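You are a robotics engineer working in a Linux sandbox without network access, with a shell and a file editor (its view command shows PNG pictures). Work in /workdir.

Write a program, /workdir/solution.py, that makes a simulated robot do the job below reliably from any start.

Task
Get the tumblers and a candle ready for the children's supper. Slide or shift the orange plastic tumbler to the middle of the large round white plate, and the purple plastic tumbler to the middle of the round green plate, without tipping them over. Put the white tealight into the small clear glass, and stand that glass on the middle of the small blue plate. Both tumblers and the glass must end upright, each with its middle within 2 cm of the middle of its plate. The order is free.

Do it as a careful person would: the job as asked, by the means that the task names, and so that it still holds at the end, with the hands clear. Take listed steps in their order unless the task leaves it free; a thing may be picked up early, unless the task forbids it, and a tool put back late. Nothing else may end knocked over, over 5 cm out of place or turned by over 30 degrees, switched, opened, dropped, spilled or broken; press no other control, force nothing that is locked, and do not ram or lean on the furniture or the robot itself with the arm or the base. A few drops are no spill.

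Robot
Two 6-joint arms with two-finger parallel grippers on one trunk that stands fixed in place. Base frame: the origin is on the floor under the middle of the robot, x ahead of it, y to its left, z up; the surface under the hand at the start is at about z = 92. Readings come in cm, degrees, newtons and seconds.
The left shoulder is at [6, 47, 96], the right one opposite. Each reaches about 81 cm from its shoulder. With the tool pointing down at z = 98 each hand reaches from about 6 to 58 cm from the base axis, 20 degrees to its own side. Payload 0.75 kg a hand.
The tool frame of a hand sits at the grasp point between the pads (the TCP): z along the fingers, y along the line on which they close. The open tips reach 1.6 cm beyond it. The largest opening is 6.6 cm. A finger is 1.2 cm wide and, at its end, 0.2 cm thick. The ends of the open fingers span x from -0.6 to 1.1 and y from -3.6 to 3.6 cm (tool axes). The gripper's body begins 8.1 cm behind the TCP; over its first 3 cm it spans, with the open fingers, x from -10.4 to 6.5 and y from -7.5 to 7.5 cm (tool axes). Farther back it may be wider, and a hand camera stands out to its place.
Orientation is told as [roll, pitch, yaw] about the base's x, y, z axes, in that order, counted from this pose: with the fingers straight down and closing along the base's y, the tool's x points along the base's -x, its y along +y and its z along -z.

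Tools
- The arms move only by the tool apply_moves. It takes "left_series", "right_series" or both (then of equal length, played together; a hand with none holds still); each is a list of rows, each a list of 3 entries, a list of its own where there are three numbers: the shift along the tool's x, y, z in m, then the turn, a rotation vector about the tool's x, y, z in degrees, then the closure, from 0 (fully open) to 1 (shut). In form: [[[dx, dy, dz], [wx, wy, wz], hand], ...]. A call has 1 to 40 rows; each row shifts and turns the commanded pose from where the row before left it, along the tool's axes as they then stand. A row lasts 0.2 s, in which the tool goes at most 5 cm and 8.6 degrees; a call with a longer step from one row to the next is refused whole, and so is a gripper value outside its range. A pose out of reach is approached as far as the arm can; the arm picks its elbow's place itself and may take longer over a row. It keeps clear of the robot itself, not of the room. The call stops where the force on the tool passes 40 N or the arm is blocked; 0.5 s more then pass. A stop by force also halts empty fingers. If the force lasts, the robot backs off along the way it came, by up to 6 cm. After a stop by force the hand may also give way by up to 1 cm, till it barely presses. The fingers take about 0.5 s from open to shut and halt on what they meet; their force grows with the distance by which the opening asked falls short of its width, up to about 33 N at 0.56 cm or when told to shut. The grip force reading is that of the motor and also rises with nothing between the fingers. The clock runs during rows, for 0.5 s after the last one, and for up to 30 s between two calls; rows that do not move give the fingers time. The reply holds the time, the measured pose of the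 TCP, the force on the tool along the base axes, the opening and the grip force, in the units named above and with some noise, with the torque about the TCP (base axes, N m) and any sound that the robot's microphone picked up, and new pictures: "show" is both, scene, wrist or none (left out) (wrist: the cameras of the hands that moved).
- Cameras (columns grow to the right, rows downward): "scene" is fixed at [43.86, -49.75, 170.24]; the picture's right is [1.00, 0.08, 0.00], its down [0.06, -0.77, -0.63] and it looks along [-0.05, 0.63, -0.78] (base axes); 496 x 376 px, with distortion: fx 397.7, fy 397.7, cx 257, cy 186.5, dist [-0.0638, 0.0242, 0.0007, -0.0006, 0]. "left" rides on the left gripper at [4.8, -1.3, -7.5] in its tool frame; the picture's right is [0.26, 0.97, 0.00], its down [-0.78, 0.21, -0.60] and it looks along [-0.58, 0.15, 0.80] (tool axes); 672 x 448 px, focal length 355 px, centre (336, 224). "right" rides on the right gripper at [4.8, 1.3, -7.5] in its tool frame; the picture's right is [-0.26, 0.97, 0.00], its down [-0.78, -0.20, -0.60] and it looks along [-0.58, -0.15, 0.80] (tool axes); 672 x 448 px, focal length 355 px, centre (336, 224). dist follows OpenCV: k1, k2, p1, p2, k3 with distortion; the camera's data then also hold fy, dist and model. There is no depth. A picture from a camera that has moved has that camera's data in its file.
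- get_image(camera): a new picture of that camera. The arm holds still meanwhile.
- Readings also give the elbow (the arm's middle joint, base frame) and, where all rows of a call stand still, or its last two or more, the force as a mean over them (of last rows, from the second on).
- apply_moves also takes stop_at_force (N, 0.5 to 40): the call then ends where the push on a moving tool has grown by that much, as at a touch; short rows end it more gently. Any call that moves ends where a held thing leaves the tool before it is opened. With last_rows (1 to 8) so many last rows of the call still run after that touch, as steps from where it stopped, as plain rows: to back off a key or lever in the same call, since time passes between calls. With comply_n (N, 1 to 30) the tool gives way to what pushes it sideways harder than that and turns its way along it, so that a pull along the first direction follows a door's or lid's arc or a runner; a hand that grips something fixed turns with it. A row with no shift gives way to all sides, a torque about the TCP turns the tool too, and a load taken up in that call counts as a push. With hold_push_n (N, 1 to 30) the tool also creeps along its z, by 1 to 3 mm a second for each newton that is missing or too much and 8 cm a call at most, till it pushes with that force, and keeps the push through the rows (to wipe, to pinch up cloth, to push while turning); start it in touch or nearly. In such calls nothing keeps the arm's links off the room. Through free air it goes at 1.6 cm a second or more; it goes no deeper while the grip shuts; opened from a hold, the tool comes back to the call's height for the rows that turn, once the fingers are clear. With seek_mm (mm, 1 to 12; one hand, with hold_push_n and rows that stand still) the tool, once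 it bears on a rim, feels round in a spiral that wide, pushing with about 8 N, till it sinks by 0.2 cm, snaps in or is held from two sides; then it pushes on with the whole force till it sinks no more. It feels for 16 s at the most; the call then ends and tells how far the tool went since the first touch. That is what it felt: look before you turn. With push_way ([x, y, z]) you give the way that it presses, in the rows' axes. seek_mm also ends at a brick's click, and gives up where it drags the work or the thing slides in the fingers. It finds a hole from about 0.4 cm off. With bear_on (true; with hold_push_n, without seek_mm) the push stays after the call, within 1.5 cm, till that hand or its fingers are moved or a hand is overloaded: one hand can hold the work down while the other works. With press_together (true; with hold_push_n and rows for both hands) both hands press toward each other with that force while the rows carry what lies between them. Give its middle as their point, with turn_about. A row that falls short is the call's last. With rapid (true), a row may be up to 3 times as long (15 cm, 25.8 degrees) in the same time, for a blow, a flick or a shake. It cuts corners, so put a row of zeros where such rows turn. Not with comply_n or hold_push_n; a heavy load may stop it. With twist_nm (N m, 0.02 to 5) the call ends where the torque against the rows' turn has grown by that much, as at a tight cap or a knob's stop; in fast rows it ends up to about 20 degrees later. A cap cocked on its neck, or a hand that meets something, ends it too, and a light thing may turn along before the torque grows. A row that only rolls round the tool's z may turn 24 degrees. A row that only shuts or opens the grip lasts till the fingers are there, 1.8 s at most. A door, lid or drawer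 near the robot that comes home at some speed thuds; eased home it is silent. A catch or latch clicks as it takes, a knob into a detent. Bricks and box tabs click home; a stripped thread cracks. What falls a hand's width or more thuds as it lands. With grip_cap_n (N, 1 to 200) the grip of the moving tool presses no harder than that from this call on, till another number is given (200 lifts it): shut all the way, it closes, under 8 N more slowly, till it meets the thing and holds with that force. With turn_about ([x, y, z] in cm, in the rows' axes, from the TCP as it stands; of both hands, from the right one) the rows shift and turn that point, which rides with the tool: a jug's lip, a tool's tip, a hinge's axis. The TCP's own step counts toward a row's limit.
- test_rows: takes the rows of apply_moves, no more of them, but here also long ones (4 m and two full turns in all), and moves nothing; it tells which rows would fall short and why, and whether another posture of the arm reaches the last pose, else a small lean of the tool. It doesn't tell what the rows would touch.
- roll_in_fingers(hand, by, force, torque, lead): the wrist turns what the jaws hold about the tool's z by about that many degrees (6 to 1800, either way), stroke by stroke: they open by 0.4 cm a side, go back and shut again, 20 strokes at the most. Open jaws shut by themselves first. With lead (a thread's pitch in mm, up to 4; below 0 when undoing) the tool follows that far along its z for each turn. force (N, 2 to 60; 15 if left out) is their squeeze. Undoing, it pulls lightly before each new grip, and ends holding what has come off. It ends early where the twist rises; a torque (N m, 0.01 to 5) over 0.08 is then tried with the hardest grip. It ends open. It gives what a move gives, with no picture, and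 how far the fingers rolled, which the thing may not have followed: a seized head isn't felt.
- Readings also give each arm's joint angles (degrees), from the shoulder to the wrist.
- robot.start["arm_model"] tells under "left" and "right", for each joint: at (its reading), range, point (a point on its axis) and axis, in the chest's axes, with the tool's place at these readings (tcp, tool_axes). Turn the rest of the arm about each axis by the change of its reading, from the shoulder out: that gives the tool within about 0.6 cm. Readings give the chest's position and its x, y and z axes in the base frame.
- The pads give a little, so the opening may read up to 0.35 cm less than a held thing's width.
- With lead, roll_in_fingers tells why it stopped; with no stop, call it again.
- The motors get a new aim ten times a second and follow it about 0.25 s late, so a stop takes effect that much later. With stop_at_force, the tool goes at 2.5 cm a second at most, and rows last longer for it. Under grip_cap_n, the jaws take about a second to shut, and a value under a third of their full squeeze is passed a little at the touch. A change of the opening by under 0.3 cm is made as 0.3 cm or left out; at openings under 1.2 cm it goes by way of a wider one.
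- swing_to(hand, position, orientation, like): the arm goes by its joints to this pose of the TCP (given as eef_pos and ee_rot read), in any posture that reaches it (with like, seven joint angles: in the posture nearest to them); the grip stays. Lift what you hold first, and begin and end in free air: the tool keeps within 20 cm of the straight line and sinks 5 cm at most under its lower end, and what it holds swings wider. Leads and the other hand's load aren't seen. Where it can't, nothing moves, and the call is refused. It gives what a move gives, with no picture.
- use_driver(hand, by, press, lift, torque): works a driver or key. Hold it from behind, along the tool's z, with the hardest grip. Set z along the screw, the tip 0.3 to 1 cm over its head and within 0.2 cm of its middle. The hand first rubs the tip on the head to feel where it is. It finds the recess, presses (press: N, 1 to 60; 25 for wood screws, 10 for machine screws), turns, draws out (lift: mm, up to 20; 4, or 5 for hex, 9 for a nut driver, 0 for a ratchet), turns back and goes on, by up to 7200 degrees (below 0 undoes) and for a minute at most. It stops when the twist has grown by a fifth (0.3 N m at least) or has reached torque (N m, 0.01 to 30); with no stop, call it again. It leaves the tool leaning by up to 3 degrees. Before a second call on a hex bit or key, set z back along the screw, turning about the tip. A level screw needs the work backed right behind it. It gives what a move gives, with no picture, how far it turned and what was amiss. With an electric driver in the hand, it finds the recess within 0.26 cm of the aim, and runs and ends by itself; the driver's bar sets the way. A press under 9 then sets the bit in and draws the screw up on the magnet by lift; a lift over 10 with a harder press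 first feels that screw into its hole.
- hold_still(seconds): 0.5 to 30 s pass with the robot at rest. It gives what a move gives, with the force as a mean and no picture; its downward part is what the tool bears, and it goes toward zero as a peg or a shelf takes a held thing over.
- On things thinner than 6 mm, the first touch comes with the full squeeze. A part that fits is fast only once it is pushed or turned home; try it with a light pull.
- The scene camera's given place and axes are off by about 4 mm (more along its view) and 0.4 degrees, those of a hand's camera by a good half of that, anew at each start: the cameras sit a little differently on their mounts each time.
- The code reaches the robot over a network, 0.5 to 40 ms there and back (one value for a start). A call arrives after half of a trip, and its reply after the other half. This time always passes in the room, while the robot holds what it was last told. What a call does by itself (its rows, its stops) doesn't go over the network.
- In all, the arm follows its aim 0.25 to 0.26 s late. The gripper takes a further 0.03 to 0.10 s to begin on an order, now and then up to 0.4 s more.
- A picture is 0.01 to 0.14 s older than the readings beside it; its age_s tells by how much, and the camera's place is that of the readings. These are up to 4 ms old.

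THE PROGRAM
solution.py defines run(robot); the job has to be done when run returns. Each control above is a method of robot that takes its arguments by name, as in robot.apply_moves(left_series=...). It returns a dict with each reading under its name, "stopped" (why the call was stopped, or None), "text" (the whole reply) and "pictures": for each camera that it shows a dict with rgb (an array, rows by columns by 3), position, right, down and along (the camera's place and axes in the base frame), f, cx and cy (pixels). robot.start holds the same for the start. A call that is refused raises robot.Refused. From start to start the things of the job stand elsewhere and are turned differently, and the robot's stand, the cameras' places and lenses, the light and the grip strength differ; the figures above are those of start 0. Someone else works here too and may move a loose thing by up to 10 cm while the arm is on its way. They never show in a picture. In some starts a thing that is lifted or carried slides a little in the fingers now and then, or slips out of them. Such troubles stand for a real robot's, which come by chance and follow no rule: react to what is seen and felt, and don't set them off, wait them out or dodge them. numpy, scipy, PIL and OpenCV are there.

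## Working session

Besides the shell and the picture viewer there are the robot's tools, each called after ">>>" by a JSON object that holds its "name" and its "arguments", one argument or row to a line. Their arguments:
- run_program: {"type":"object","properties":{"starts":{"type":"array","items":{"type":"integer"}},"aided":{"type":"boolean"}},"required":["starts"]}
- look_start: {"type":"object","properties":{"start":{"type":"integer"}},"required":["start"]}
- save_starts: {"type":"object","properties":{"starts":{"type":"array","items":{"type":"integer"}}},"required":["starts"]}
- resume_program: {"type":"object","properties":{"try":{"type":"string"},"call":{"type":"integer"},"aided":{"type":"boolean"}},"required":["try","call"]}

Start 0 reads:
time: 0.0
left_eef_pos: [30.45, 18.19, 118.73]
left_ee_rot: [0.5, 0.4, -0.2]
left_force: [0.2, 0.4, -0.2]
left_wrist_torque: [-0.02, -0.03, 0.02]
left_opening: 6.6
left_gripper_force: 0.1
left_joint angles: [49.7, 11.2, 0.0, 50.1, 0.0, 119.3, 49.4]
left_elbow: [13.62, 38.08, 124.3]
right_eef_pos: [26.37, -12.14, 118.64]
right_ee_rot: [-0.6, 0.3, 0.0]
right_force: [0.2, -1.5, -2.4]
right_wrist_torque: [0.09, -0.02, 0.0]
right_opening: 6.6
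right_gripper_force: 0.0
right_joint angles: [59.7, 19.0, 0.0, 38.4, 0.0, 123.4, 59.6]
right_elbow: [13.71, -33.7, 122.39]
chest position: [-0.01, -0.0, 95.98]
chest axes: [[1.0, -0.0002, 0.0], [0.0002, 1.0, 0.0], [0.0, 0.0, 1.0]]
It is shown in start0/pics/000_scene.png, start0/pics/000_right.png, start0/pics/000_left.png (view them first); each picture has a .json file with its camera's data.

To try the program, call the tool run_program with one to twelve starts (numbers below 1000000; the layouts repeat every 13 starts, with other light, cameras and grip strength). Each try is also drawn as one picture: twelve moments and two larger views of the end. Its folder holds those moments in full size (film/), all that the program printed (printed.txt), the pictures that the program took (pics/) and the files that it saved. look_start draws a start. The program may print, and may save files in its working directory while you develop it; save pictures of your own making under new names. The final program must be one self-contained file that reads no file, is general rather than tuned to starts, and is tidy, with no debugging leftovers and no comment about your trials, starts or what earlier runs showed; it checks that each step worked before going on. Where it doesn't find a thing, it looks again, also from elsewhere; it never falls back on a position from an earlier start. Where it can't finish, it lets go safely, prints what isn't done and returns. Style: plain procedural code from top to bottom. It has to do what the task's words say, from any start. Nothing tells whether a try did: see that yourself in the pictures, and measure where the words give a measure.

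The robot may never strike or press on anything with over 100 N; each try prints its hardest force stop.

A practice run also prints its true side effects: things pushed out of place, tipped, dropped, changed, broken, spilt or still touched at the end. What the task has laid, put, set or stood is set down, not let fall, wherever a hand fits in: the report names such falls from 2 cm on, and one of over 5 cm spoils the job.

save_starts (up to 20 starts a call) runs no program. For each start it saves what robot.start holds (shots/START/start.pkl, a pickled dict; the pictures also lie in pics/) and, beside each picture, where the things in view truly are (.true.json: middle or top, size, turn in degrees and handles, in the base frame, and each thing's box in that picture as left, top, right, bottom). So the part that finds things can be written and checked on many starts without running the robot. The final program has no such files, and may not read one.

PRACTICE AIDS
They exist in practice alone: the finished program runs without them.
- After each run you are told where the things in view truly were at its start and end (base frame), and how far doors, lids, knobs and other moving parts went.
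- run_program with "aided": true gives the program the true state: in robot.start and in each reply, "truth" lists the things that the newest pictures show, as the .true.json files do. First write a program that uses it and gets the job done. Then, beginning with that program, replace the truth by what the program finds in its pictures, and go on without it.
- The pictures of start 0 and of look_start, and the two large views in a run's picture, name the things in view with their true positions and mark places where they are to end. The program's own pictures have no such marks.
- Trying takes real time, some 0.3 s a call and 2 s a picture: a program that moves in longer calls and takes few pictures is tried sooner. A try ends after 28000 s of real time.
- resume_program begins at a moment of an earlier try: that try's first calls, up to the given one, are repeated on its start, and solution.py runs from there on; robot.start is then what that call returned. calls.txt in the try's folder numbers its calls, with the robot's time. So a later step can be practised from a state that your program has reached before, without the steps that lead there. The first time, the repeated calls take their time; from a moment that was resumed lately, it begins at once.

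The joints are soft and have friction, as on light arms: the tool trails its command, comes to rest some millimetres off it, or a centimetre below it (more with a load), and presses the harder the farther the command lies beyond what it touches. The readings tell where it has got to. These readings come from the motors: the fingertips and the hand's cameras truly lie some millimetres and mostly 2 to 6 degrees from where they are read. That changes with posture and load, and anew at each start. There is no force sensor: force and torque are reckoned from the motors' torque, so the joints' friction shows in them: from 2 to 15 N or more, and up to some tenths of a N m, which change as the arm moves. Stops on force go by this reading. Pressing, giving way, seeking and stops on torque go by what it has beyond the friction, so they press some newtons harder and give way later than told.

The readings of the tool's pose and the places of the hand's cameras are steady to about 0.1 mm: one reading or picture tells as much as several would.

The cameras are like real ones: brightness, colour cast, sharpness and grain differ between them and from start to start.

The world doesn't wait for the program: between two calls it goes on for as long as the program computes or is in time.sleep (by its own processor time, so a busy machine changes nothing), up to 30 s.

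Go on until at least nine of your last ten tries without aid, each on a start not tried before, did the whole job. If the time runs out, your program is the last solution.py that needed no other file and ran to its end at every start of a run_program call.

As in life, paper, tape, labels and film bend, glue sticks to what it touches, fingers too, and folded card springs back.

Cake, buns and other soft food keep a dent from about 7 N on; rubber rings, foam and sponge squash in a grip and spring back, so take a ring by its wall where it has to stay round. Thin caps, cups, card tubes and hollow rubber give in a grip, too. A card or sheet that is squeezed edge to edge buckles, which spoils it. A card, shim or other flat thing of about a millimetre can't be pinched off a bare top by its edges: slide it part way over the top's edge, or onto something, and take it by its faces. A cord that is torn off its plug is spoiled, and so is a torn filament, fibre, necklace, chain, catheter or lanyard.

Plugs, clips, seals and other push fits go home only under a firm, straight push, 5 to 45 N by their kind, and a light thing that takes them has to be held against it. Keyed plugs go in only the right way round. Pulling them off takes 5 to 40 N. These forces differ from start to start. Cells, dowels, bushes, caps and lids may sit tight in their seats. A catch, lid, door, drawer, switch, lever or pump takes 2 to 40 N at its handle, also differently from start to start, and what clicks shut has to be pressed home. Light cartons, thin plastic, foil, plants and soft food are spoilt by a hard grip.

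```bash
cd /workdir; ls -laR . | head -50; cat start0/pics/*.json; nproc; free -g; python3 -V
```

```text
.:
total 16
drwxr-xr-x  4 agent agent 4096 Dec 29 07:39 .
drwxr-xr-x 22 root  root  4096 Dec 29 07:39 ..
drwxr-xr-x  2 agent agent 4096 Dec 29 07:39 pics
drwxr-xr-x  3 agent agent 4096 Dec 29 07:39 start0

./pics:
total 8
drwxr-xr-x 2 agent agent 4096 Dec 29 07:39 .
drwxr-xr-x 4 agent agent 4096 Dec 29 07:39 ..

./start0:
total 12
drwxr-xr-x 3 agent agent 4096 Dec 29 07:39 .
drwxr-xr-x 4 agent agent 4096 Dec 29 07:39 ..
drwxr-xr-x 2 agent agent 4096 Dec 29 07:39 pics

./start0/pics:
total 1144
drwxr-xr-x 2 agent agent   4096 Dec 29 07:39 .
drwxr-xr-x 3 agent agent   4096 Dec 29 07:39 ..
-rw-r--r-- 1 agent agent    194 Jan  1  1970 000_left.json
-rw-r--r-- 1 agent agent 446486 Jan  1  1970 000_left.png
-rw-r--r-- 1 agent agent    197 Jan  1  1970 000_right.json
-rw-r--r-- 1 agent agent 419724 Jan  1  1970 000_right.png
-rw-r--r-- 1 agent agent    274 Jan  1  1970 000_scene.json
-rw-r--r-- 1 agent agent 277461 Jan  1  1970 000_scene.png
{"position": [25.77, 16.88, 126.17], "right": [-0.2526, 0.9675, 0.0093], "down": [0.7804, 0.1981, 0.5931], "along": [0.572, 0.157, -0.8051], "f": 354.8, "cx": 336.0, "cy": 224.0, "age_s": 0.014}{"position": [21.66, -10.77, 126.2], "right": [0.255, 0.9668, -0.0128], "down": [0.7793, -0.1976, 0.5947], "along": [0.5725, -0.1616, -0.8038], "f": 354.8, "cx": 336.0, "cy": 224.0, "age_s": 0.016}{"position": [43.86, -49.75, 170.24], "right": [0.9969, 0.0784, 0.0], "down": [0.0609, -0.7739, -0.6304], "along": [-0.0494, 0.6285, -0.7762], "f": 397.7, "cx": 257.0, "cy": 186.5, "fy": 397.7, "dist": [-0.0638, 0.0242, 0.0007, -0.0006, 0], "model": "radial", "age_s": 0.06}2
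               total        used        free      shared  buff/cache   available
Mem:               3           0           3           0           0           3
Swap:              0           0           0
Python 3.13.15
```

View /workdir/start0/pics/000_scene.png

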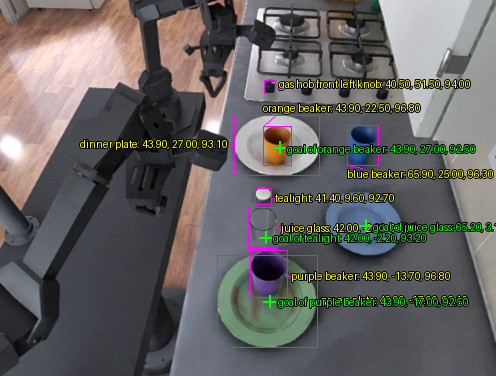

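View /workdir/start0/pics/000_right.png

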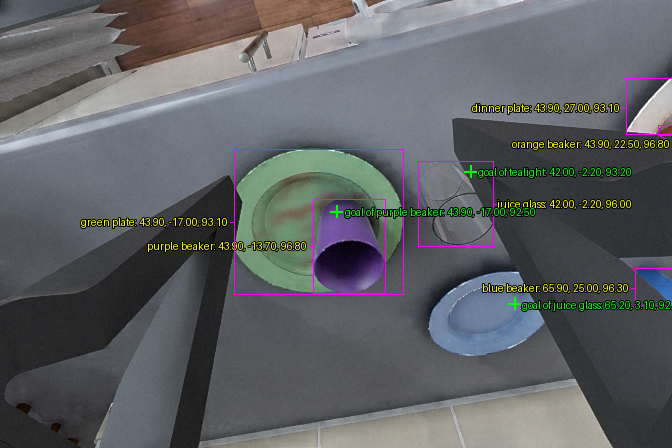

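View /workdir/start0/pics/000_left.png

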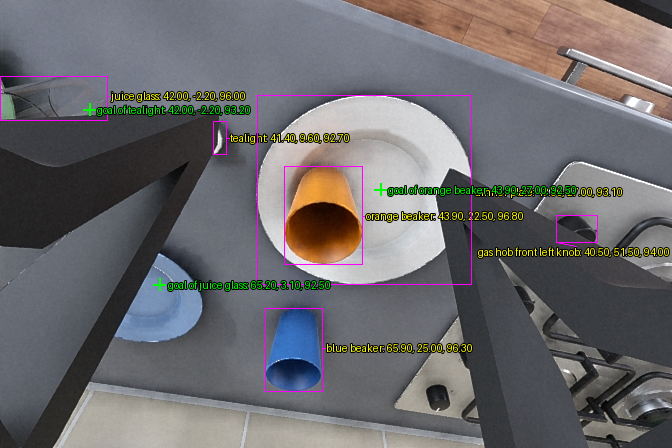

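>>> {"name": "save_starts", "arguments": {
  "starts": [0,1,2,3,4,5,6,7,8,9,10,11,12,13,14,15,16,17,18,19]
}}

```text
shots/0: start.pkl, pics/000_scene.true.json, pics/000_right.true.json, pics/000_left.true.json
shots/1: start.pkl, pics/000_scene.true.json, pics/000_right.true.json, pics/000_left.true.json
shots/2: start.pkl, pics/000_scene.true.json, pics/000_right.true.json, pics/000_left.true.json
shots/3: start.pkl, pics/000_scene.true.json, pics/000_right.true.json, pics/000_left.true.json
shots/4: start.pkl, pics/000_scene.true.json, pics/000_right.true.json, pics/000_left.true.json
shots/5: start.pkl, pics/000_scene.true.json, pics/000_right.true.json, pics/000_left.true.json
shots/6: start.pkl, pics/000_scene.true.json, pics/000_right.true.json, pics/000_left.true.json
shots/7: start.pkl, pics/000_scene.true.json, pics/000_right.true.json, pics/000_left.true.json
shots/8: start.pkl, pics/000_scene.true.json, pics/000_right.true.json, pics/000_left.true.json
shots/9: start.pkl, pics/000_scene.true.json, pics/000_right.true.json, pics/000_left.true.json
shots/10: start.pkl, pics/000_scene.true.json, pics/000_right.true.json, pics/000_left.true.json
shots/11: start.pkl, pics/000_scene.true.json, pics/000_right.true.json, pics/000_left.true.json
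shots/12: start.pkl, pics/000_scene.true.json, pics/000_right.true.json, pics/000_left.true.json
shots/13: start.pkl, pics/000_scene.true.json, pics/000_right.true.json, pics/000_left.true.json
shots/14: start.pkl, pics/000_scene.true.json, pics/000_right.true.json, pics/000_left.true.json
shots/15: start.pkl, pics/000_scene.true.json, pics/000_right.true.json, pics/000_left.true.json
shots/16: start.pkl, pics/000_scene.true.json, pics/000_right.true.json, pics/000_left.true.json
shots/17: start.pkl, pics/000_scene.true.json, pics/000_right.true.json, pics/000_left.true.json
shots/18: start.pkl, pics/000_scene.true.json, pics/000_right.true.json, pics/000_left.true.json
shots/19: start.pkl, pics/000_scene.true.json, pics/000_right.true.json, pics/000_left.true.json
```

```bash
cd /workdir; ls shots/0 shots/0/pics; cat shots/0/pics/000_scene.true.json; echo; python3 -c "
import pickle,numpy as np
s=pickle.load(open('shots/0/start.pkl','rb'))
for k,v in s.items():
    if k=='pictures':
        for c,p in v.items():
            print(c,{a:(b.shape if a=='rgb' else b) for a,b in p.items()})
    else: print(k,repr(v))
"; pip list 2>/dev/null
```

```text
shots/0:
pics
start.pkl

shots/0/pics:
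000_left.json
000_left.png
000_left.true.json
000_right.json
000_right.png
000_right.true.json
000_scene.json
000_scene.png
000_scene.true.json
{"time_s": 0.0, "things": [{"name": "orange beaker", "centre": [43.9, 22.5, 96.8], "size": [7.0, 6.7, 8.5], "yaw": -90.0, "tilt": 0, "foot_top_z": [92.5, 101.0], "box": [263, 126, 291, 165]}, {"name": "plate5", "top": [43.9, 27.0, 92.5], "size": [11.1, 11.1], "yaw": -90.0}, {"name": "purple beaker", "centre": [43.9, -13.7, 96.8], "size": [7.0, 6.7, 8.5], "yaw": -90.0, "tilt": 0, "foot_top_z": [92.5, 101.0], "box": [250, 250, 287, 297]}, {"name": "dirty plate", "top": [43.9, -17.0, 92.5], "size": [9.6, 9.6], "yaw": -90.0}, {"name": "tealight", "centre": [41.4, 9.6, 92.7], "size": [3.8, 3.7, 1.5], "yaw": 168.0, "tilt": 0, "foot_top_z": [92.0, 93.5], "box": [255, 188, 271, 204]}, {"name": "juice glass", "centre": [42.0, -2.2, 96.0], "size": [6.0, 5.8, 8.0], "yaw": -76.0, "tilt": 0, "foot_top_z": [92.0, 100.0], "box": [248, 207, 277, 248]}, {"name": "side plate4", "top": [65.2, 3.1, 92.5], "size": [8.3, 8.3], "yaw": -86.0}, {"name": "dinner plate", "centre": [43.9, 27.0, 93.1], "size": [23.0, 23.0, 2.2], "yaw": -90.0, "tilt": 0, "foot_top_z": [92.0, 94.2], "box": [234, 115, 319, 175]}, {"name": "green plate", "centre": [43.9, -17.0, 93.1], "size": [20.0, 20.0, 2.2], "yaw": -90.0, "tilt": 0, "foot_top_z": [92.0, 94.2], "box": [217, 255, 317, 347]}, {"name": "gas hob front left knob", "centre": [40.5, 51.5, 94.0], "handles": [[40.5, 51.5, 94.3]], "moves": "turns", "axis": [0.0, 0.0, -1.0], "pivot": [40.5, 51.5, 92.6], "now": 0.0, "shut_open": [0.0, 160.0], "box": [264, 80, 275, 93]}, {"name": "blue beaker", "centre": [65.9, 25.0, 96.3], "size": [7.0, 6.7, 8.5], "yaw": -90.0, "tilt": 0, "foot_top_z": [92.0, 100.5], "box": [347, 125, 378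, 165]}]}
stopped None
text 'time: 0.0\nleft_eef_pos: [30.45, 18.19, 118.73]\nleft_ee_rot: [0.5, 0.4, -0.2]\nleft_force: [0.2, 0.4, -0.2]\nleft_wrist_torque: [-0.02, -0.03, 0.02]\nleft_opening: 6.6\nleft_gripper_force: 0.1\nleft_joint angles: [49.7, 11.2, 0.0, 50.1, 0.0, 119.3, 49.4]\nleft_elbow: [13.62, 38.08, 124.3]\nright_eef_pos: [26.37, -12.14, 118.64]\nright_ee_rot: [-0.6, 0.3, 0.0]\nright_force: [0.2, -1.5, -2.4]\nright_wrist_torque: [0.09, -0.02, 0.0]\nright_opening: 6.6\nright_gripper_force: 0.0\nright_joint angles: [59.7, 19.0, 0.0, 38.4, 0.0, 123.4, 59.6]\nright_elbow: [13.71, -33.7, 122.39]\nchest position: [-0.01, -0.0, 95.98]\nchest axes: [[1.0, -0.0002, 0.0], [0.0002, 1.0, 0.0], [0.0, 0.0, 1.0]]'
time 0.0
left_eef_pos [30.45, 18.19, 118.73]
left_ee_rot [0.5, 0.4, -0.2]
left_force [0.2, 0.4, -0.2]
left_wrist_torque [-0.02, -0.03, 0.02]
left_opening 6.6
left_gripper_force 0.1
left_joint angles [49.7, 11.2, 0.0, 50.1, 0.0, 119.3, 49.4]
left_elbow [13.62, 38.08, 124.3]
right_eef_pos [26.37, -12.14, 118.64]
right_ee_rot [-0.6, 0.3, 0.0]
right_force [0.2, -1.5, -2.4]
right_wrist_torque [0.09, -0.02, 0.0]
right_opening 6.6
right_gripper_force 0.0
right_joint angles [59.7, 19.0, 0.0, 38.4, 0.0, 123.4, 59.6]
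right_elbow [13.71, -33.7, 122.39]
chest position [-0.01, -0.0, 95.98]
chest axes [[1.0, -0.0002, 0.0], [0.0002, 1.0, 0.0], [0.0, 0.0, 1.0]]
scene {'position': array([ 43.86, -49.75, 170.24]), 'right': array([0.9969, 0.0784, 0.    ]), 'down': array([ 0.0609, -0.7739, -0.6304]), 'along': array([-0.0494,  0.6285, -0.7762]), 'f': 397.7, 'cx': 257.0, 'cy': 186.5, 'fy': 397.7, 'dist': array([-0.0638,  0.0242,  0.0007, -0.0006,  0.    ]), 'model': 'radial', 'age_s': 0.06, 'rgb': (376, 496, 3)}
right {'position': array([ 21.66, -10.77, 126.2 ]), 'right': array([ 0.255 ,  0.9668, -0.0128]), 'down': array([ 0.7793, -0.1976,  0.5947]), 'along': array([ 0.5725, -0.1616, -0.8038]), 'f': 354.8, 'cx': 336.0, 'cy': 224.0, 'age_s': 0.016, 'rgb': (448, 672, 3)}
left {'position': array([ 25.77,  16.88, 126.17]), 'right': array([-0.2526,  0.9675,  0.0093]), 'down': array([0.7804, 0.1981, 0.5931]), 'along': array([ 0.572 ,  0.157 , -0.8051]), 'f': 354.8, 'cx': 336.0, 'cy': 224.0, 'age_s': 0.014, 'rgb': (448, 672, 3)}
arm_model {'left': {'at': [49.68, 11.21, 0.0, 50.08, 0.01, 119.33, 49.41], 'range': [[-175.0, 175.0], [-104.0, 70.0], [0.0, 0.0], [2.0, 178.0], [-175.0, 175.0], [-105.0, 126.0], [-175.0, 175.0]], 'point': [[6.0, 47.0, -4.8], [6.0, 47.0, 0.0], [6.0, 47.0, 0.0], [13.55, 38.1, 28.27], [24.9, 24.72, 37.88], [30.58, 18.04, 42.68], [30.5, 18.12, 32.21]], 'axis': [[0.0, 0.0, -1.0], [0.7624, 0.6471, 0.0], [0.0, 0.0, 0.0], [0.7624, 0.6471, 0.0], [-0.5675, 0.6687, -0.4804], [0.7625, 0.647, -0.0002], [0.0072, -0.0082, 0.9999]], 'slides': [False, False, False, False, False, False, False], 'tcp': [30.44, 18.2, 22.71], 'tool_axes': [[-1.0, 0.0041, 0.0065], [0.0042, 1.0, 0.0081], [-0.0064, 0.0082, -0.9999]]}, 'right': {'at': [59.72, 18.95, 0.0, 38.4, -0.01, 123.38, 59.65], 'range': [[-175.0,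 175.0], [-104.0, 70.0], [0.0, 0.0], [2.0, 178.0], [-175.0, 175.0], [-105.0, 126.0], [-175.0, 175.0]], 'point': [[6.0, -47.0, -4.81], [6.0, -47.0, 0.0], [6.0, -47.0, 0.0], [13.75, -33.72, 26.44], [22.25, -19.18, 37.23], [26.49, -11.91, 42.62], [26.43, -12.03, 32.15]], 'axis': [[0.0, 0.0, 1.0], [-0.8635, 0.5043, 0.0], [0.0, 0.0, 0.0], [-0.8635, 0.5043, 0.0], [0.4246, 0.7271, 0.5394], [-0.8635, 0.5043, -0.0001], [-0.0064, -0.0111, -0.9999]], 'slides': [False, False, False, False, False, False, False], 'tcp': [26.37, -12.13, 22.65], 'tool_axes': [[-1.0, -0.0003, 0.0056], [-0.0003, 0.9999, -0.0111], [-0.0056, -0.0111, -0.9999]]}}
```

```bash
cd /workdir; mkdir -p dev; python3 -c "
import pickle,numpy as np,cv2
ims=[]
for i in range(12):
    s=pickle.load(open(f'shots/{i}/start.pkl','rb'))
    im=s['pictures']['scene']['rgb'].copy()
    cv2.putText(im,str(i),(5,25),0,1,(255,255,0),2)
    ims.append(im)
print([i.shape for i in ims])
H=max(i.shape[0] for i in ims);W=max(i.shape[1] for i in ims)
ims=[np.pad(i,((0,H-i.shape[0]),(0,W-i.shape[1]),(0,0))) for i in ims]
m=np.vstack([np.hstack(ims[r*4:r*4+4]) for r in range(3)])
cv2.imwrite('dev/m.png',m[...,::-1])
"
```

```text
[(376, 496, 3), (376, 496, 3), (376, 496, 3), (376, 496, 3), (376, 496, 3), (376, 496, 3), (376, 496, 3), (376, 496, 3), (376, 496, 3), (376, 496, 3), (376, 496, 3), (376, 496, 3)]
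```

View /workdir/dev/m.png

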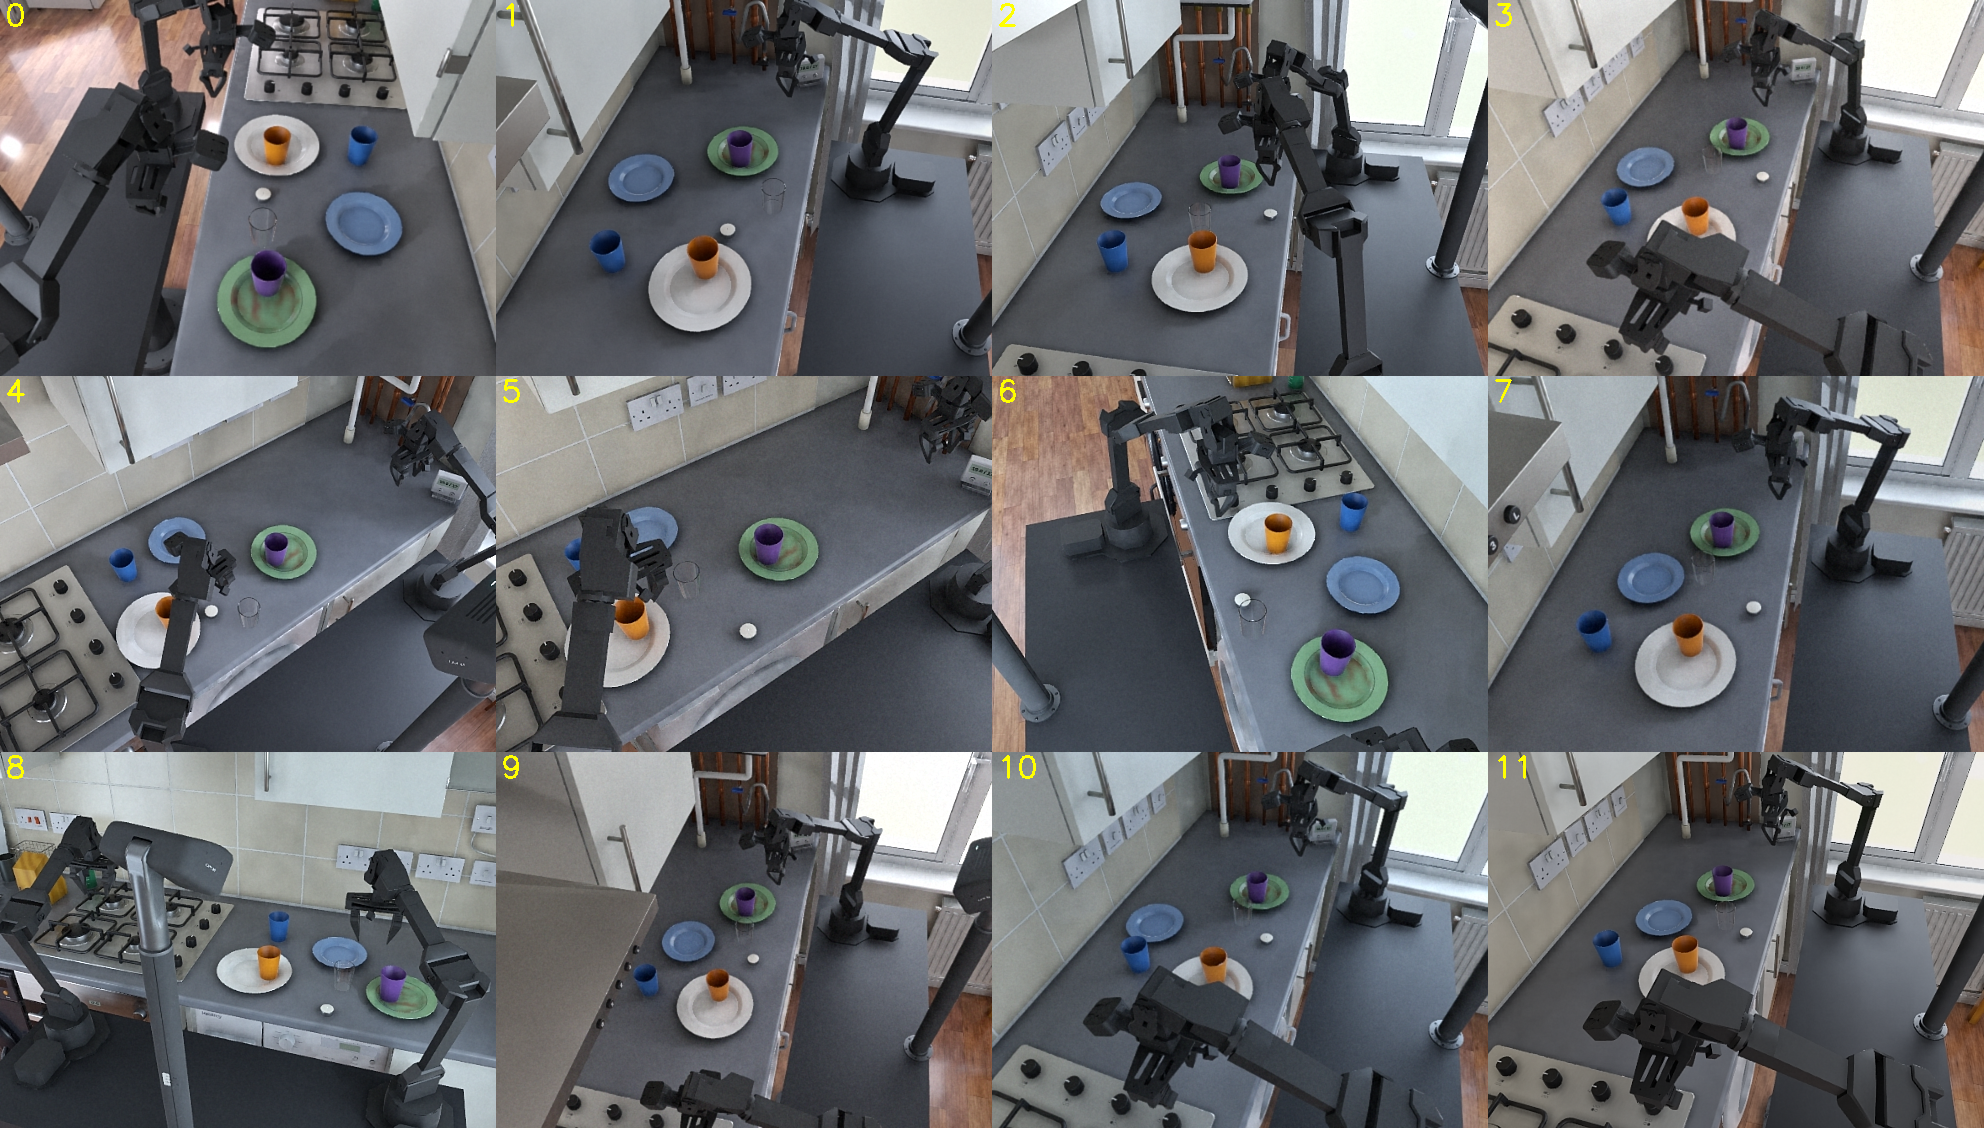

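```bash
cd /workdir; python3 -c "
import pickle,numpy as np,json,glob
for i in range(20):
    s=pickle.load(open(f'shots/{i}/start.pkl','rb'))
    T={}
    for f in glob.glob(f'shots/{i}/pics/*.true.json'):
        for t in json.load(open(f))['things']:
            T[t['name']]=t
    print('---',i,'L',s['left_eef_pos'],s['left_ee_rot'],'R',s['right_eef_pos'],s['right_ee_rot'],'chest',s['chest position'],s['chest axes'][0], 'cam',s['pictures']['scene']['position'],s['pictures']['scene']['f'],s['pictures']['left']['f'],s['pictures']['right']['f'], s['arm_model']['left']['point'][1])
    print('   '+' | '.join(f\"{n}:{t.get('centre',t.get('top'))}\"+(f\"{t.get('size')}\" if i<3 else '') for n,t in sorted(T.items())))
"
```

```text
--- 0 L [30.45, 18.19, 118.73] [0.5, 0.4, -0.2] R [26.37, -12.14, 118.64] [-0.6, 0.3, 0.0] chest [-0.01, -0.0, 95.98] [1.0, -0.0002, 0.0] cam [ 43.86 -49.75 170.24] 397.7 354.8 354.8 [6.0, 47.0, 0.0]
   blue beaker:[65.9, 25.0, 96.3][7.0, 6.7, 8.5] | dinner plate:[43.9, 27.0, 93.1][23.0, 23.0, 2.2] | dirty plate:[43.9, -17.0, 92.5][9.6, 9.6] | gas hob front left knob:[40.5, 51.5, 94.0]None | green plate:[43.9, -17.0, 93.1][20.0, 20.0, 2.2] | juice glass:[42.0, -2.2, 96.0][6.0, 5.8, 8.0] | orange beaker:[43.9, 22.5, 96.8][7.0, 6.7, 8.5] | plate5:[43.9, 27.0, 92.5][11.1, 11.1] | purple beaker:[43.9, -13.7, 96.8][7.0, 6.7, 8.5] | side plate4:[65.2, 3.1, 92.5][8.3, 8.3] | tealight:[41.4, 9.6, 92.7][3.8, 3.7, 1.5]
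--- 1 L [30.06, 47.04, 118.51] [0.1, 0.3, 0.0] R [29.65, -39.21, 118.87] [-0.2, 0.3, 0.1] chest [0.0, -0.02, 96.0] [1.0, 0.0, 0.0] cam [ 18.77  55.68 188.14] 480.7 354.8 354.8 [6.0, 47.0, 0.0]
   dirty plate:[42.0, -39.8, 92.5][9.6, 9.6] | gas hob back left knob:[47.2, 41.5, 94.0]None | gas hob back right knob:[58.8, 41.5, 94.0]None | gas hob front left knob:[35.5, 41.5, 94.0]None | green plate:[42.0, -39.8, 93.1][20.0, 20.0, 2.2] | juice glass:[30.2, -22.1, 96.0][6.0, 5.8, 8.0] | orange beaker:[42.0, -0.3, 96.8][7.0, 6.7, 8.5] | plate5:[42.0, 4.2, 92.5][11.1, 11.1] | purple beaker:[42.0, -36.5, 96.8][7.0, 6.7, 8.5] | room thermostat:[28.6, -78.2, 96.8][10.0, 5.5, 9.5] | side plate4:[66.6, -24.1, 92.5][8.3, 8.3] | tealight:[39.6, -11.9, 92.7][3.8, 3.7, 1.5]
--- 2 L [26.39, 12.12, 118.67] [0.5, 0.4, -0.1] R [26.9, -10.96, 118.64] [0.3, -0.2, 0.1] chest [-0.0, -0.0, 96.0] [1.0, 0.0, 0.0] cam [ 18.74 102.16 176.81] 480.7 354.8 354.8 [6.0, 47.0, 0.0]
   blue beaker:[64.0, 19.8, 96.3][7.0, 6.7, 8.5] | dinner plate:[42.0, 21.8, 93.1][23.0, 23.0, 2.2] | green plate:[42.0, -22.2, 93.1][20.0, 20.0, 2.2] | juice glass:[45.7, 4.4, 96.0][6.0, 5.8, 8.0] | orange beaker:[42.0, 17.3, 96.8][7.0, 6.7, 8.5] | plate5:[42.0, 21.8, 92.5][11.1, 11.1] | purple beaker:[42.0, -18.9, 96.8][7.0, 6.7, 8.5] | side plate4:[68.9, -5.3, 92.5][8.3, 8.3] | tealight:[27.9, -5.0, 92.7][3.8, 3.7, 1.5]
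--- 3 L [30.05, 46.95, 118.32] [0.0, 0.4, 0.0] R [30.69, -17.77, 118.66] [-0.5, 0.3, 0.0] chest [0.02, -0.0, 96.01] [1.0, -0.0002, 0.0] cam [ 12.64  68.05 174.99] 382.1 354.8 354.8 [6.0, 47.0, 0.0]
   dinner plate:[42.0, 14.7, 93.1] | gas hob back left knob:[47.2, 46.5, 94.0] | gas hob back right knob:[58.8, 46.5, 94.0] | gas hob front left knob:[35.5, 46.5, 94.0] | green plate:[42.0, -29.3, 93.1] | juice glass:[45.5, -12.4, 96.0] | orange beaker:[42.0, 10.2, 96.8] | purple beaker:[42.0, -26.0, 96.8] | side plate:[65.9, -6.9, 93.1] | side plate4:[65.9, -6.9, 92.5] | tealight:[29.9, -12.9, 92.7]
--- 4 L [29.11, 20.29, 118.73] [0.4, 0.3, 0.0] R [30.07, -47.05, 115.84] [-0.1, 0.3, 0.1] chest [-0.01, -0.0, 96.01] [1.0, 0.0, 0.0] cam [-20.3   44.2  213.07] 480.7 354.8 354.8 [6.0, 47.0, 0.0]
   blue beaker:[64.0, 28.3, 96.3] | blue filling valve:[55.0, -75.4, 113.0] | dinner plate:[42.0, 30.3, 93.1] | gas hob back left knob:[47.2, 46.5, 94.0] | gas hob front left knob:[35.5, 46.5, 94.0] | green plate:[42.0, -13.7, 93.1] | juice glass:[29.9, 8.3, 96.0] | orange beaker:[42.0, 25.8, 96.8] | plate5:[42.0, 30.3, 92.5] | purple beaker:[42.0, -10.4, 96.8] | room thermostat:[28.6, -73.2, 96.8] | side plate4:[65.0, 10.2, 92.5] | tealight:[38.1, 15.4, 92.7] | thermostat minus button:[29.5, -70.7, 95.2] | washing machine program dial:[26.4, 8.4, 78.5] | washing machine soap drawer:[33.5, 26.6, 77.1]
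--- 5 L [30.78, 28.43, 118.81] [0.3, 0.3, 0.0] R [30.07, -46.97, 115.78] [0.1, 0.5, 0.2] chest [-0.02, 0.0, 96.01] [1.0, 0.0, 0.0] cam [-11.84  33.22 181.44] 444.9 354.8 354.8 [6.0, 47.0, 0.0]
   black filling valve:[44.0, -73.4, 97.0] | blue beaker:[64.0, 30.8, 96.3] | blue filling valve:[55.0, -75.4, 113.0] | dinner plate:[42.0, 32.8, 93.1] | gas hob back left knob:[47.2, 46.5, 94.0] | gas hob back right knob:[58.8, 46.5, 94.0] | gas hob front left knob:[35.5, 46.5, 94.0] | juice glass:[44.4, 13.2, 96.0] | orange beaker:[42.0, 28.3, 96.8] | plate5:[42.0, 32.8, 92.5] | purple beaker:[42.0, -7.9, 96.8] | room thermostat:[28.6, -73.2, 96.8] | side plate4:[66.1, 14.5, 92.5] | tealight:[27.1, 8.2, 92.7] | thermostat minus button:[29.5, -70.7, 95.2] | thermostat plus button:[26.0, -72.6, 95.2]
--- 6 L [25.22, 14.42, 118.69] [0.6, 0.2, -0.1] R [30.07, -46.96, 115.87] [0.1, 0.2, 0.1] chest [-0.0, 0.0, 95.99] [1.0, 0.0, 0.0] cam [  9.85 -57.87 183.25] 480.7 354.8 354.8 [6.0, 47.0, 0.0]
   dinner plate:[42.0, 26.7, 93.1] | dirty plate:[42.0, -17.3, 92.5] | gas hob back left knob:[47.2, 41.5, 94.0] | gas hob front left knob:[35.5, 41.5, 94.0] | green plate:[42.0, -17.3, 93.1] | juice glass:[28.3, -0.5, 96.0] | orange beaker:[42.0, 22.2, 96.8] | plate5:[42.0, 26.7, 92.5] | purple beaker:[42.0, -14.0, 96.8] | room thermostat:[28.6, -78.2, 96.8] | side plate:[57.4, 3.5, 93.1] | side plate4:[57.4, 3.5, 92.5] | tealight:[28.4, 7.6, 92.7] | thermostat minus button:[29.5, -75.7, 95.2]
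--- 7 L [30.07, 47.01, 118.51] [0.0, 0.4, 0.1] R [26.1, -32.74, 118.87] [-0.1, 0.3, 0.0] chest [0.01, 0.02, 95.99] [1.0, 0.0, 0.0] cam [ 17.64  58.88 188.75] 480.7 354.8 354.8 [6.0, 47.0, 0.0]
   dirty plate:[42.0, -41.1, 92.5] | gas hob back left knob:[47.2, 36.5, 94.0] | gas hob back right knob:[58.8, 36.5, 94.0] | gas hob front left knob:[35.5, 36.5, 94.0] | green plate:[42.0, -41.1, 93.1] | juice glass:[43.9, -23.5, 96.0] | orange beaker:[42.0, -1.6, 96.8] | plate5:[42.0, 2.9, 92.5] | purple beaker:[42.0, -37.8, 96.8] | side plate:[57.7, -20.3, 93.1] | side plate4:[57.7, -20.3, 92.5] | tealight:[29.3, -15.3, 92.7]
--- 8 L [30.08, 47.01, 118.43] [0.1, 0.5, 0.1] R [27.52, -31.53, 118.83] [-0.2, 0.4, 0.0] chest [0.02, -0.01, 96.01] [1.0, -0.0002, 0.0] cam [-75.45 -32.74 181.35] 480.7 354.8 354.8 [6.0, 47.0, 0.0]
   dinner plate:[38.7, 2.0, 93.1] | dirty plate:[38.7, -42.0, 92.5] | gas hob back left knob:[47.2, 26.5, 94.0] | gas hob back right knob:[58.8, 26.5, 94.0] | gas hob front left knob:[35.5, 26.5, 94.0] | green plate:[38.7, -42.0, 93.1] | juice glass:[39.4, -24.9, 96.0] | orange beaker:[38.7, -2.5, 96.8] | oven temperature dial:[21.8, 34.0, 81.2] | plate5:[38.7, 2.0, 92.5] | purple beaker:[38.7, -38.7, 96.8] | side plate:[55.6, -21.7, 93.1] | side plate4:[55.6, -21.7, 92.5] | tealight:[27.3, -22.4, 92.7] | washing machine power button:[27.1, -32.1, 76.7] | washing machine start button:[27.1, -37.1, 76.7]
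--- 9 L [30.07, 47.02, 118.48] [0.0, 0.5, -0.1] R [29.62, -29.61, 118.8] [-0.4, 0.4, 0.0] chest [-0.01, -0.03, 96.01] [1.0, -0.0002, 0.0] cam [ 13.54  77.48 216.59] 480.7 354.8 354.8 [6.0, 47.0, 0.0]
   dinner plate:[42.0, 3.8, 93.1] | gas hob back left knob:[47.2, 41.5, 94.0] | gas hob back right knob:[58.8, 41.5, 94.0] | gas hob front left knob:[35.5, 41.5, 94.0] | green plate:[42.0, -40.2, 93.1] | juice glass:[39.3, -24.0, 96.0] | orange beaker:[42.0, -0.7, 96.8] | plate5:[42.0, 3.8, 92.5] | purple beaker:[42.0, -36.9, 96.8] | side plate:[57.4, -18.5, 93.1] | side plate4:[57.4, -18.5, 92.5] | tealight:[34.6, -15.9, 92.7]
--- 10 L [30.04, 46.96, 118.47] [0.1, 0.3, 0.1] R [27.3, -22.59, 118.8] [-0.4, 0.2, 0.1] chest [0.0, 0.01, 95.98] [1.0, 0.0, 0.0] cam [ 11.86  68.13 173.22] 380.2 354.8 354.8 [6.0, 47.0, 0.0]
   dinner plate:[42.0, 12.4, 93.1] | dirty plate:[42.0, -31.6, 92.5] | gas hob back left knob:[47.2, 46.5, 94.0] | gas hob back right knob:[58.8, 46.5, 94.0] | gas hob front left knob:[35.5, 46.5, 94.0] | green plate:[42.0, -31.6, 93.1] | juice glass:[42.5, -15.8, 96.0] | orange beaker:[42.0, 7.9, 96.8] | purple beaker:[42.0, -28.3, 96.8] | side plate4:[67.8, -5.8, 92.5] | tealight:[33.2, -10.5, 92.7]
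--- 11 L [30.03, 47.02, 118.44] [0.1, 0.3, 0.1] R [29.19, -30.0, 118.83] [-0.2, 0.3, 0.1] chest [-0.01, 0.0, 95.99] [1.0, -0.0002, 0.0] cam [ 14.31  73.01 172.87] 398.9 354.8 354.8 [6.0, 47.0, 0.0]
   dirty plate:[47.0, -37.8, 92.5] | gas hob back left knob:[52.2, 41.5, 94.0] | gas hob back right knob:[63.8, 41.5, 94.0] | gas hob front left knob:[40.5, 41.5, 94.0] | green plate:[47.0, -37.8, 93.1] | juice glass:[41.3, -17.5, 96.0] | orange beaker:[47.0, 1.7, 96.8] | purple beaker:[47.0, -34.5, 96.8] | side plate:[61.0, -15.8, 93.1] | side plate4:[61.0, -15.8, 92.5] | tealight:[34.4, -15.2, 92.7]
--- 12 L [30.07, 46.98, 118.46] [0.2, 0.2, 0.1] R [31.14, -27.99, 118.82] [-0.2, 0.3, 0.0] chest [0.0, 0.01, 95.99] [1.0, -0.0002, 0.0] cam [ 17.84  63.8  180.66] 480.7 354.8 354.8 [6.0, 47.0, 0.0]
   dinner plate:[41.9, 7.0, 93.1] | gas hob back right knob:[63.8, 31.5, 94.0] | gas hob front left knob:[40.5, 31.5, 94.0] | green plate:[41.9, -37.0, 93.1] | juice glass:[32.3, -16.5, 96.0] | orange beaker:[41.9, 2.5, 96.8] | plate5:[41.9, 7.0, 92.5] | purple beaker:[41.9, -33.7, 96.8] | side plate4:[66.5, -17.2, 92.5] | tealight:[33.9, -8.8, 92.7]
--- 13 L [25.02, 14.65, 118.71] [0.5, 0.2, -0.1] R [30.03, -47.01, 115.85] [-0.1, 0.4, -0.1] chest [-0.0, 0.01, 96.01] [1.0, 0.0, 0.0] cam [ 15.56  59.98 165.57] 391.3 354.8 354.8 [6.0, 47.0, 0.0]
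   black filling valve:[49.0, -68.4, 97.0] | blue filling valve:[60.0, -70.4, 113.0] | dinner plate:[43.9, 27.0, 93.1] | dirty plate:[43.9, -17.0, 92.5] | green plate:[43.9, -17.0, 93.1] | juice glass:[42.0, -2.2, 96.0] | orange beaker:[43.9, 22.5, 96.8] | plate5:[43.9, 27.0, 92.5] | purple beaker:[43.9, -13.7, 96.8] | room thermostat:[33.6, -68.2, 96.8] | side plate4:[65.2, 3.1, 92.5] | tealight:[41.4, 9.6, 92.7] | thermostat minus button:[34.5, -65.7, 95.2] | thermostat plus button:[31.0, -67.6, 95.2]
--- 14 L [30.06, 47.01, 118.5] [0.1, 0.3, 0.0] R [27.87, -31.25, 118.87] [-0.3, 0.3, 0.0] chest [0.0, 0.01, 95.99] [1.0, -0.0002, 0.0] cam [-28.03 -45.02 161.36] 412.2 354.8 354.8 [6.0, 47.0, 0.0]
   dirty plate:[42.0, -39.8, 92.5] | gas hob back left knob:[47.2, 41.5, 94.0] | gas hob back right knob:[58.8, 41.5, 94.0] | gas hob front left knob:[35.5, 41.5, 94.0] | green plate:[42.0, -39.8, 93.1] | juice glass:[30.2, -22.1, 96.0] | orange beaker:[42.0, -0.3, 96.8] | oven temperature dial:[21.8, 49.0, 81.2] | plate5:[42.0, 4.2, 92.5] | purple beaker:[42.0, -36.5, 96.8] | side plate4:[66.6, -24.1, 92.5] | tealight:[39.6, -11.9, 92.7] | washing machine power button:[27.1, -17.1, 76.7] | washing machine start button:[27.1, -22.1, 76.7]
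--- 15 L [26.77, 11.36, 118.69] [0.5, 0.3, 0.0] R [30.07, -46.96, 115.8] [0.1, 0.5, 0.2] chest [-0.01, -0.02, 95.99] [1.0, 0.0, 0.0] cam [  7.2  -59.3  177.65] 383.4 354.8 354.8 [6.0, 47.0, 0.0]
   blue beaker:[64.0, 19.8, 96.3] | dinner plate:[42.0, 21.8, 93.1] | dirty plate:[42.0, -22.2, 92.5] | green plate:[42.0, -22.2, 93.1] | juice glass:[45.7, 4.4, 96.0] | orange beaker:[42.0, 17.3, 96.8] | plate5:[42.0, 21.8, 92.5] | purple beaker:[42.0, -18.9, 96.8] | room thermostat:[28.6, -68.2, 96.8] | side plate4:[68.9, -5.3, 92.5] | tealight:[27.9, -5.0, 92.7] | thermostat minus button:[29.5, -65.7, 95.2] | thermostat plus button:[26.0, -67.6, 95.2]
--- 16 L [30.03, 46.95, 118.35] [0.0, 0.4, 0.0] R [28.44, -21.13, 118.67] [-0.5, 0.4, 0.0] chest [0.01, 0.02, 96.0] [1.0, 0.0, 0.0] cam [ -2.25  84.68 203.19] 480.7 354.8 354.8 [6.0, 47.0, 0.0]
   dinner plate:[42.0, 14.7, 93.1] | dirty plate:[42.0, -29.3, 92.5] | gas hob back left knob:[47.2, 46.5, 94.0] | gas hob back right knob:[58.8, 46.5, 94.0] | gas hob front left knob:[35.5, 46.5, 94.0] | green plate:[42.0, -29.3, 93.1] | juice glass:[45.5, -12.4, 96.0] | orange beaker:[42.0, 10.2, 96.8] | purple beaker:[42.0, -26.0, 96.8] | side plate4:[65.9, -6.9, 92.5] | tealight:[29.9, -12.9, 92.7]
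--- 17 L [27.41, 22.51, 118.78] [0.4, 0.3, 0.0] R [30.08, -47.04, 115.84] [-0.1, 0.3, 0.1] chest [-0.01, -0.01, 96.0] [1.0, 0.0, 0.0] cam [  1.57  55.46 169.93] 437.9 354.8 354.8 [6.0, 47.0, 0.0]
   black filling valve:[44.0, -73.4, 97.0] | blue beaker:[64.0, 28.3, 96.3] | dinner plate:[42.0, 30.3, 93.1] | gas hob back left knob:[47.2, 46.5, 94.0] | gas hob front left knob:[35.5, 46.5, 94.0] | green plate:[42.0, -13.7, 93.1] | juice glass:[29.9, 8.3, 96.0] | orange beaker:[42.0, 25.8, 96.8] | plate5:[42.0, 30.3, 92.5] | purple beaker:[42.0, -10.4, 96.8] | room thermostat:[28.6, -73.2, 96.8] | side plate4:[65.0, 10.2, 92.5] | tealight:[38.1, 15.4, 92.7] | thermostat minus button:[29.5, -70.7, 95.2] | thermostat plus button:[26.0, -72.6, 95.2]
--- 18 L [27.67, 22.2, 118.77] [0.4, 0.2, 0.0] R [30.08, -46.99, 115.77] [0.1, 0.5, 0.2] chest [0.0, -0.0, 96.0] [1.0, 0.0, 0.0] cam [-31.13  38.83 157.61] 438.6 354.8 354.8 [6.0, 47.0, 0.0]
   black filling valve:[44.0, -73.4, 97.0] | blue beaker:[64.0, 30.8, 96.3] | dinner plate:[42.0, 32.8, 93.1] | dirty plate:[42.0, -11.2, 92.5] | gas hob front left knob:[35.5, 46.5, 94.0] | juice glass:[44.4, 13.2, 96.0] | orange beaker:[42.0, 28.3, 96.8] | plate5:[42.0, 32.8, 92.5] | purple beaker:[42.0, -7.9, 96.8] | room thermostat:[28.6, -73.2, 96.8] | side plate4:[66.1, 14.5, 92.5] | tealight:[27.1, 8.2, 92.7] | thermostat minus button:[29.5, -70.7, 95.2] | thermostat plus button:[26.0, -72.6, 95.2] | washing machine program dial:[26.4, 8.4, 78.5] | washing machine soap drawer:[33.5, 26.6, 77.1]
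--- 19 L [26.44, 12.02, 118.67] [0.6, 0.3, 0.0] R [30.08, -46.97, 115.84] [0.0, 0.3, 0.1] chest [-0.01, -0.0, 96.0] [1.0, 0.0, 0.0] cam [  2.79 -64.12 175.43] 448.3 354.8 354.8 [6.0, 47.0, 0.0]
   dinner plate:[42.0, 26.7, 93.1] | dirty plate:[42.0, -17.3, 92.5] | gas hob back left knob:[47.2, 41.5, 94.0] | gas hob front left knob:[35.5, 41.5, 94.0] | green plate:[42.0, -17.3, 93.1] | juice glass:[28.3, -0.5, 96.0] | orange beaker:[42.0, 22.2, 96.8] | plate5:[42.0, 26.7, 92.5] | purple beaker:[42.0, -14.0, 96.8] | room thermostat:[28.6, -78.2, 96.8] | side plate:[57.4, 3.5, 93.1] | side plate4:[57.4, 3.5, 92.5] | tealight:[28.4, 7.6, 92.7] | thermostat minus button:[29.5, -75.7, 95.2]
```

```bash
cd /workdir; python3 -c "
import pickle,numpy as np,cv2
ims=[]
for i in range(1,7):
    s=pickle.load(open(f'shots/{i}/start.pkl','rb'))
    for c in ['left','right']:
        im=s['pictures'][c]['rgb'].copy()
        cv2.putText(im,str(i)+c,(5,25),0,1,(255,255,0),2)
        ims.append(im)
m=np.vstack([np.hstack(ims[r*3:r*3+3]) for r in range(4)])
cv2.imwrite('dev/m.png',m[...,::-1])
"
```

```text
(no output)
```

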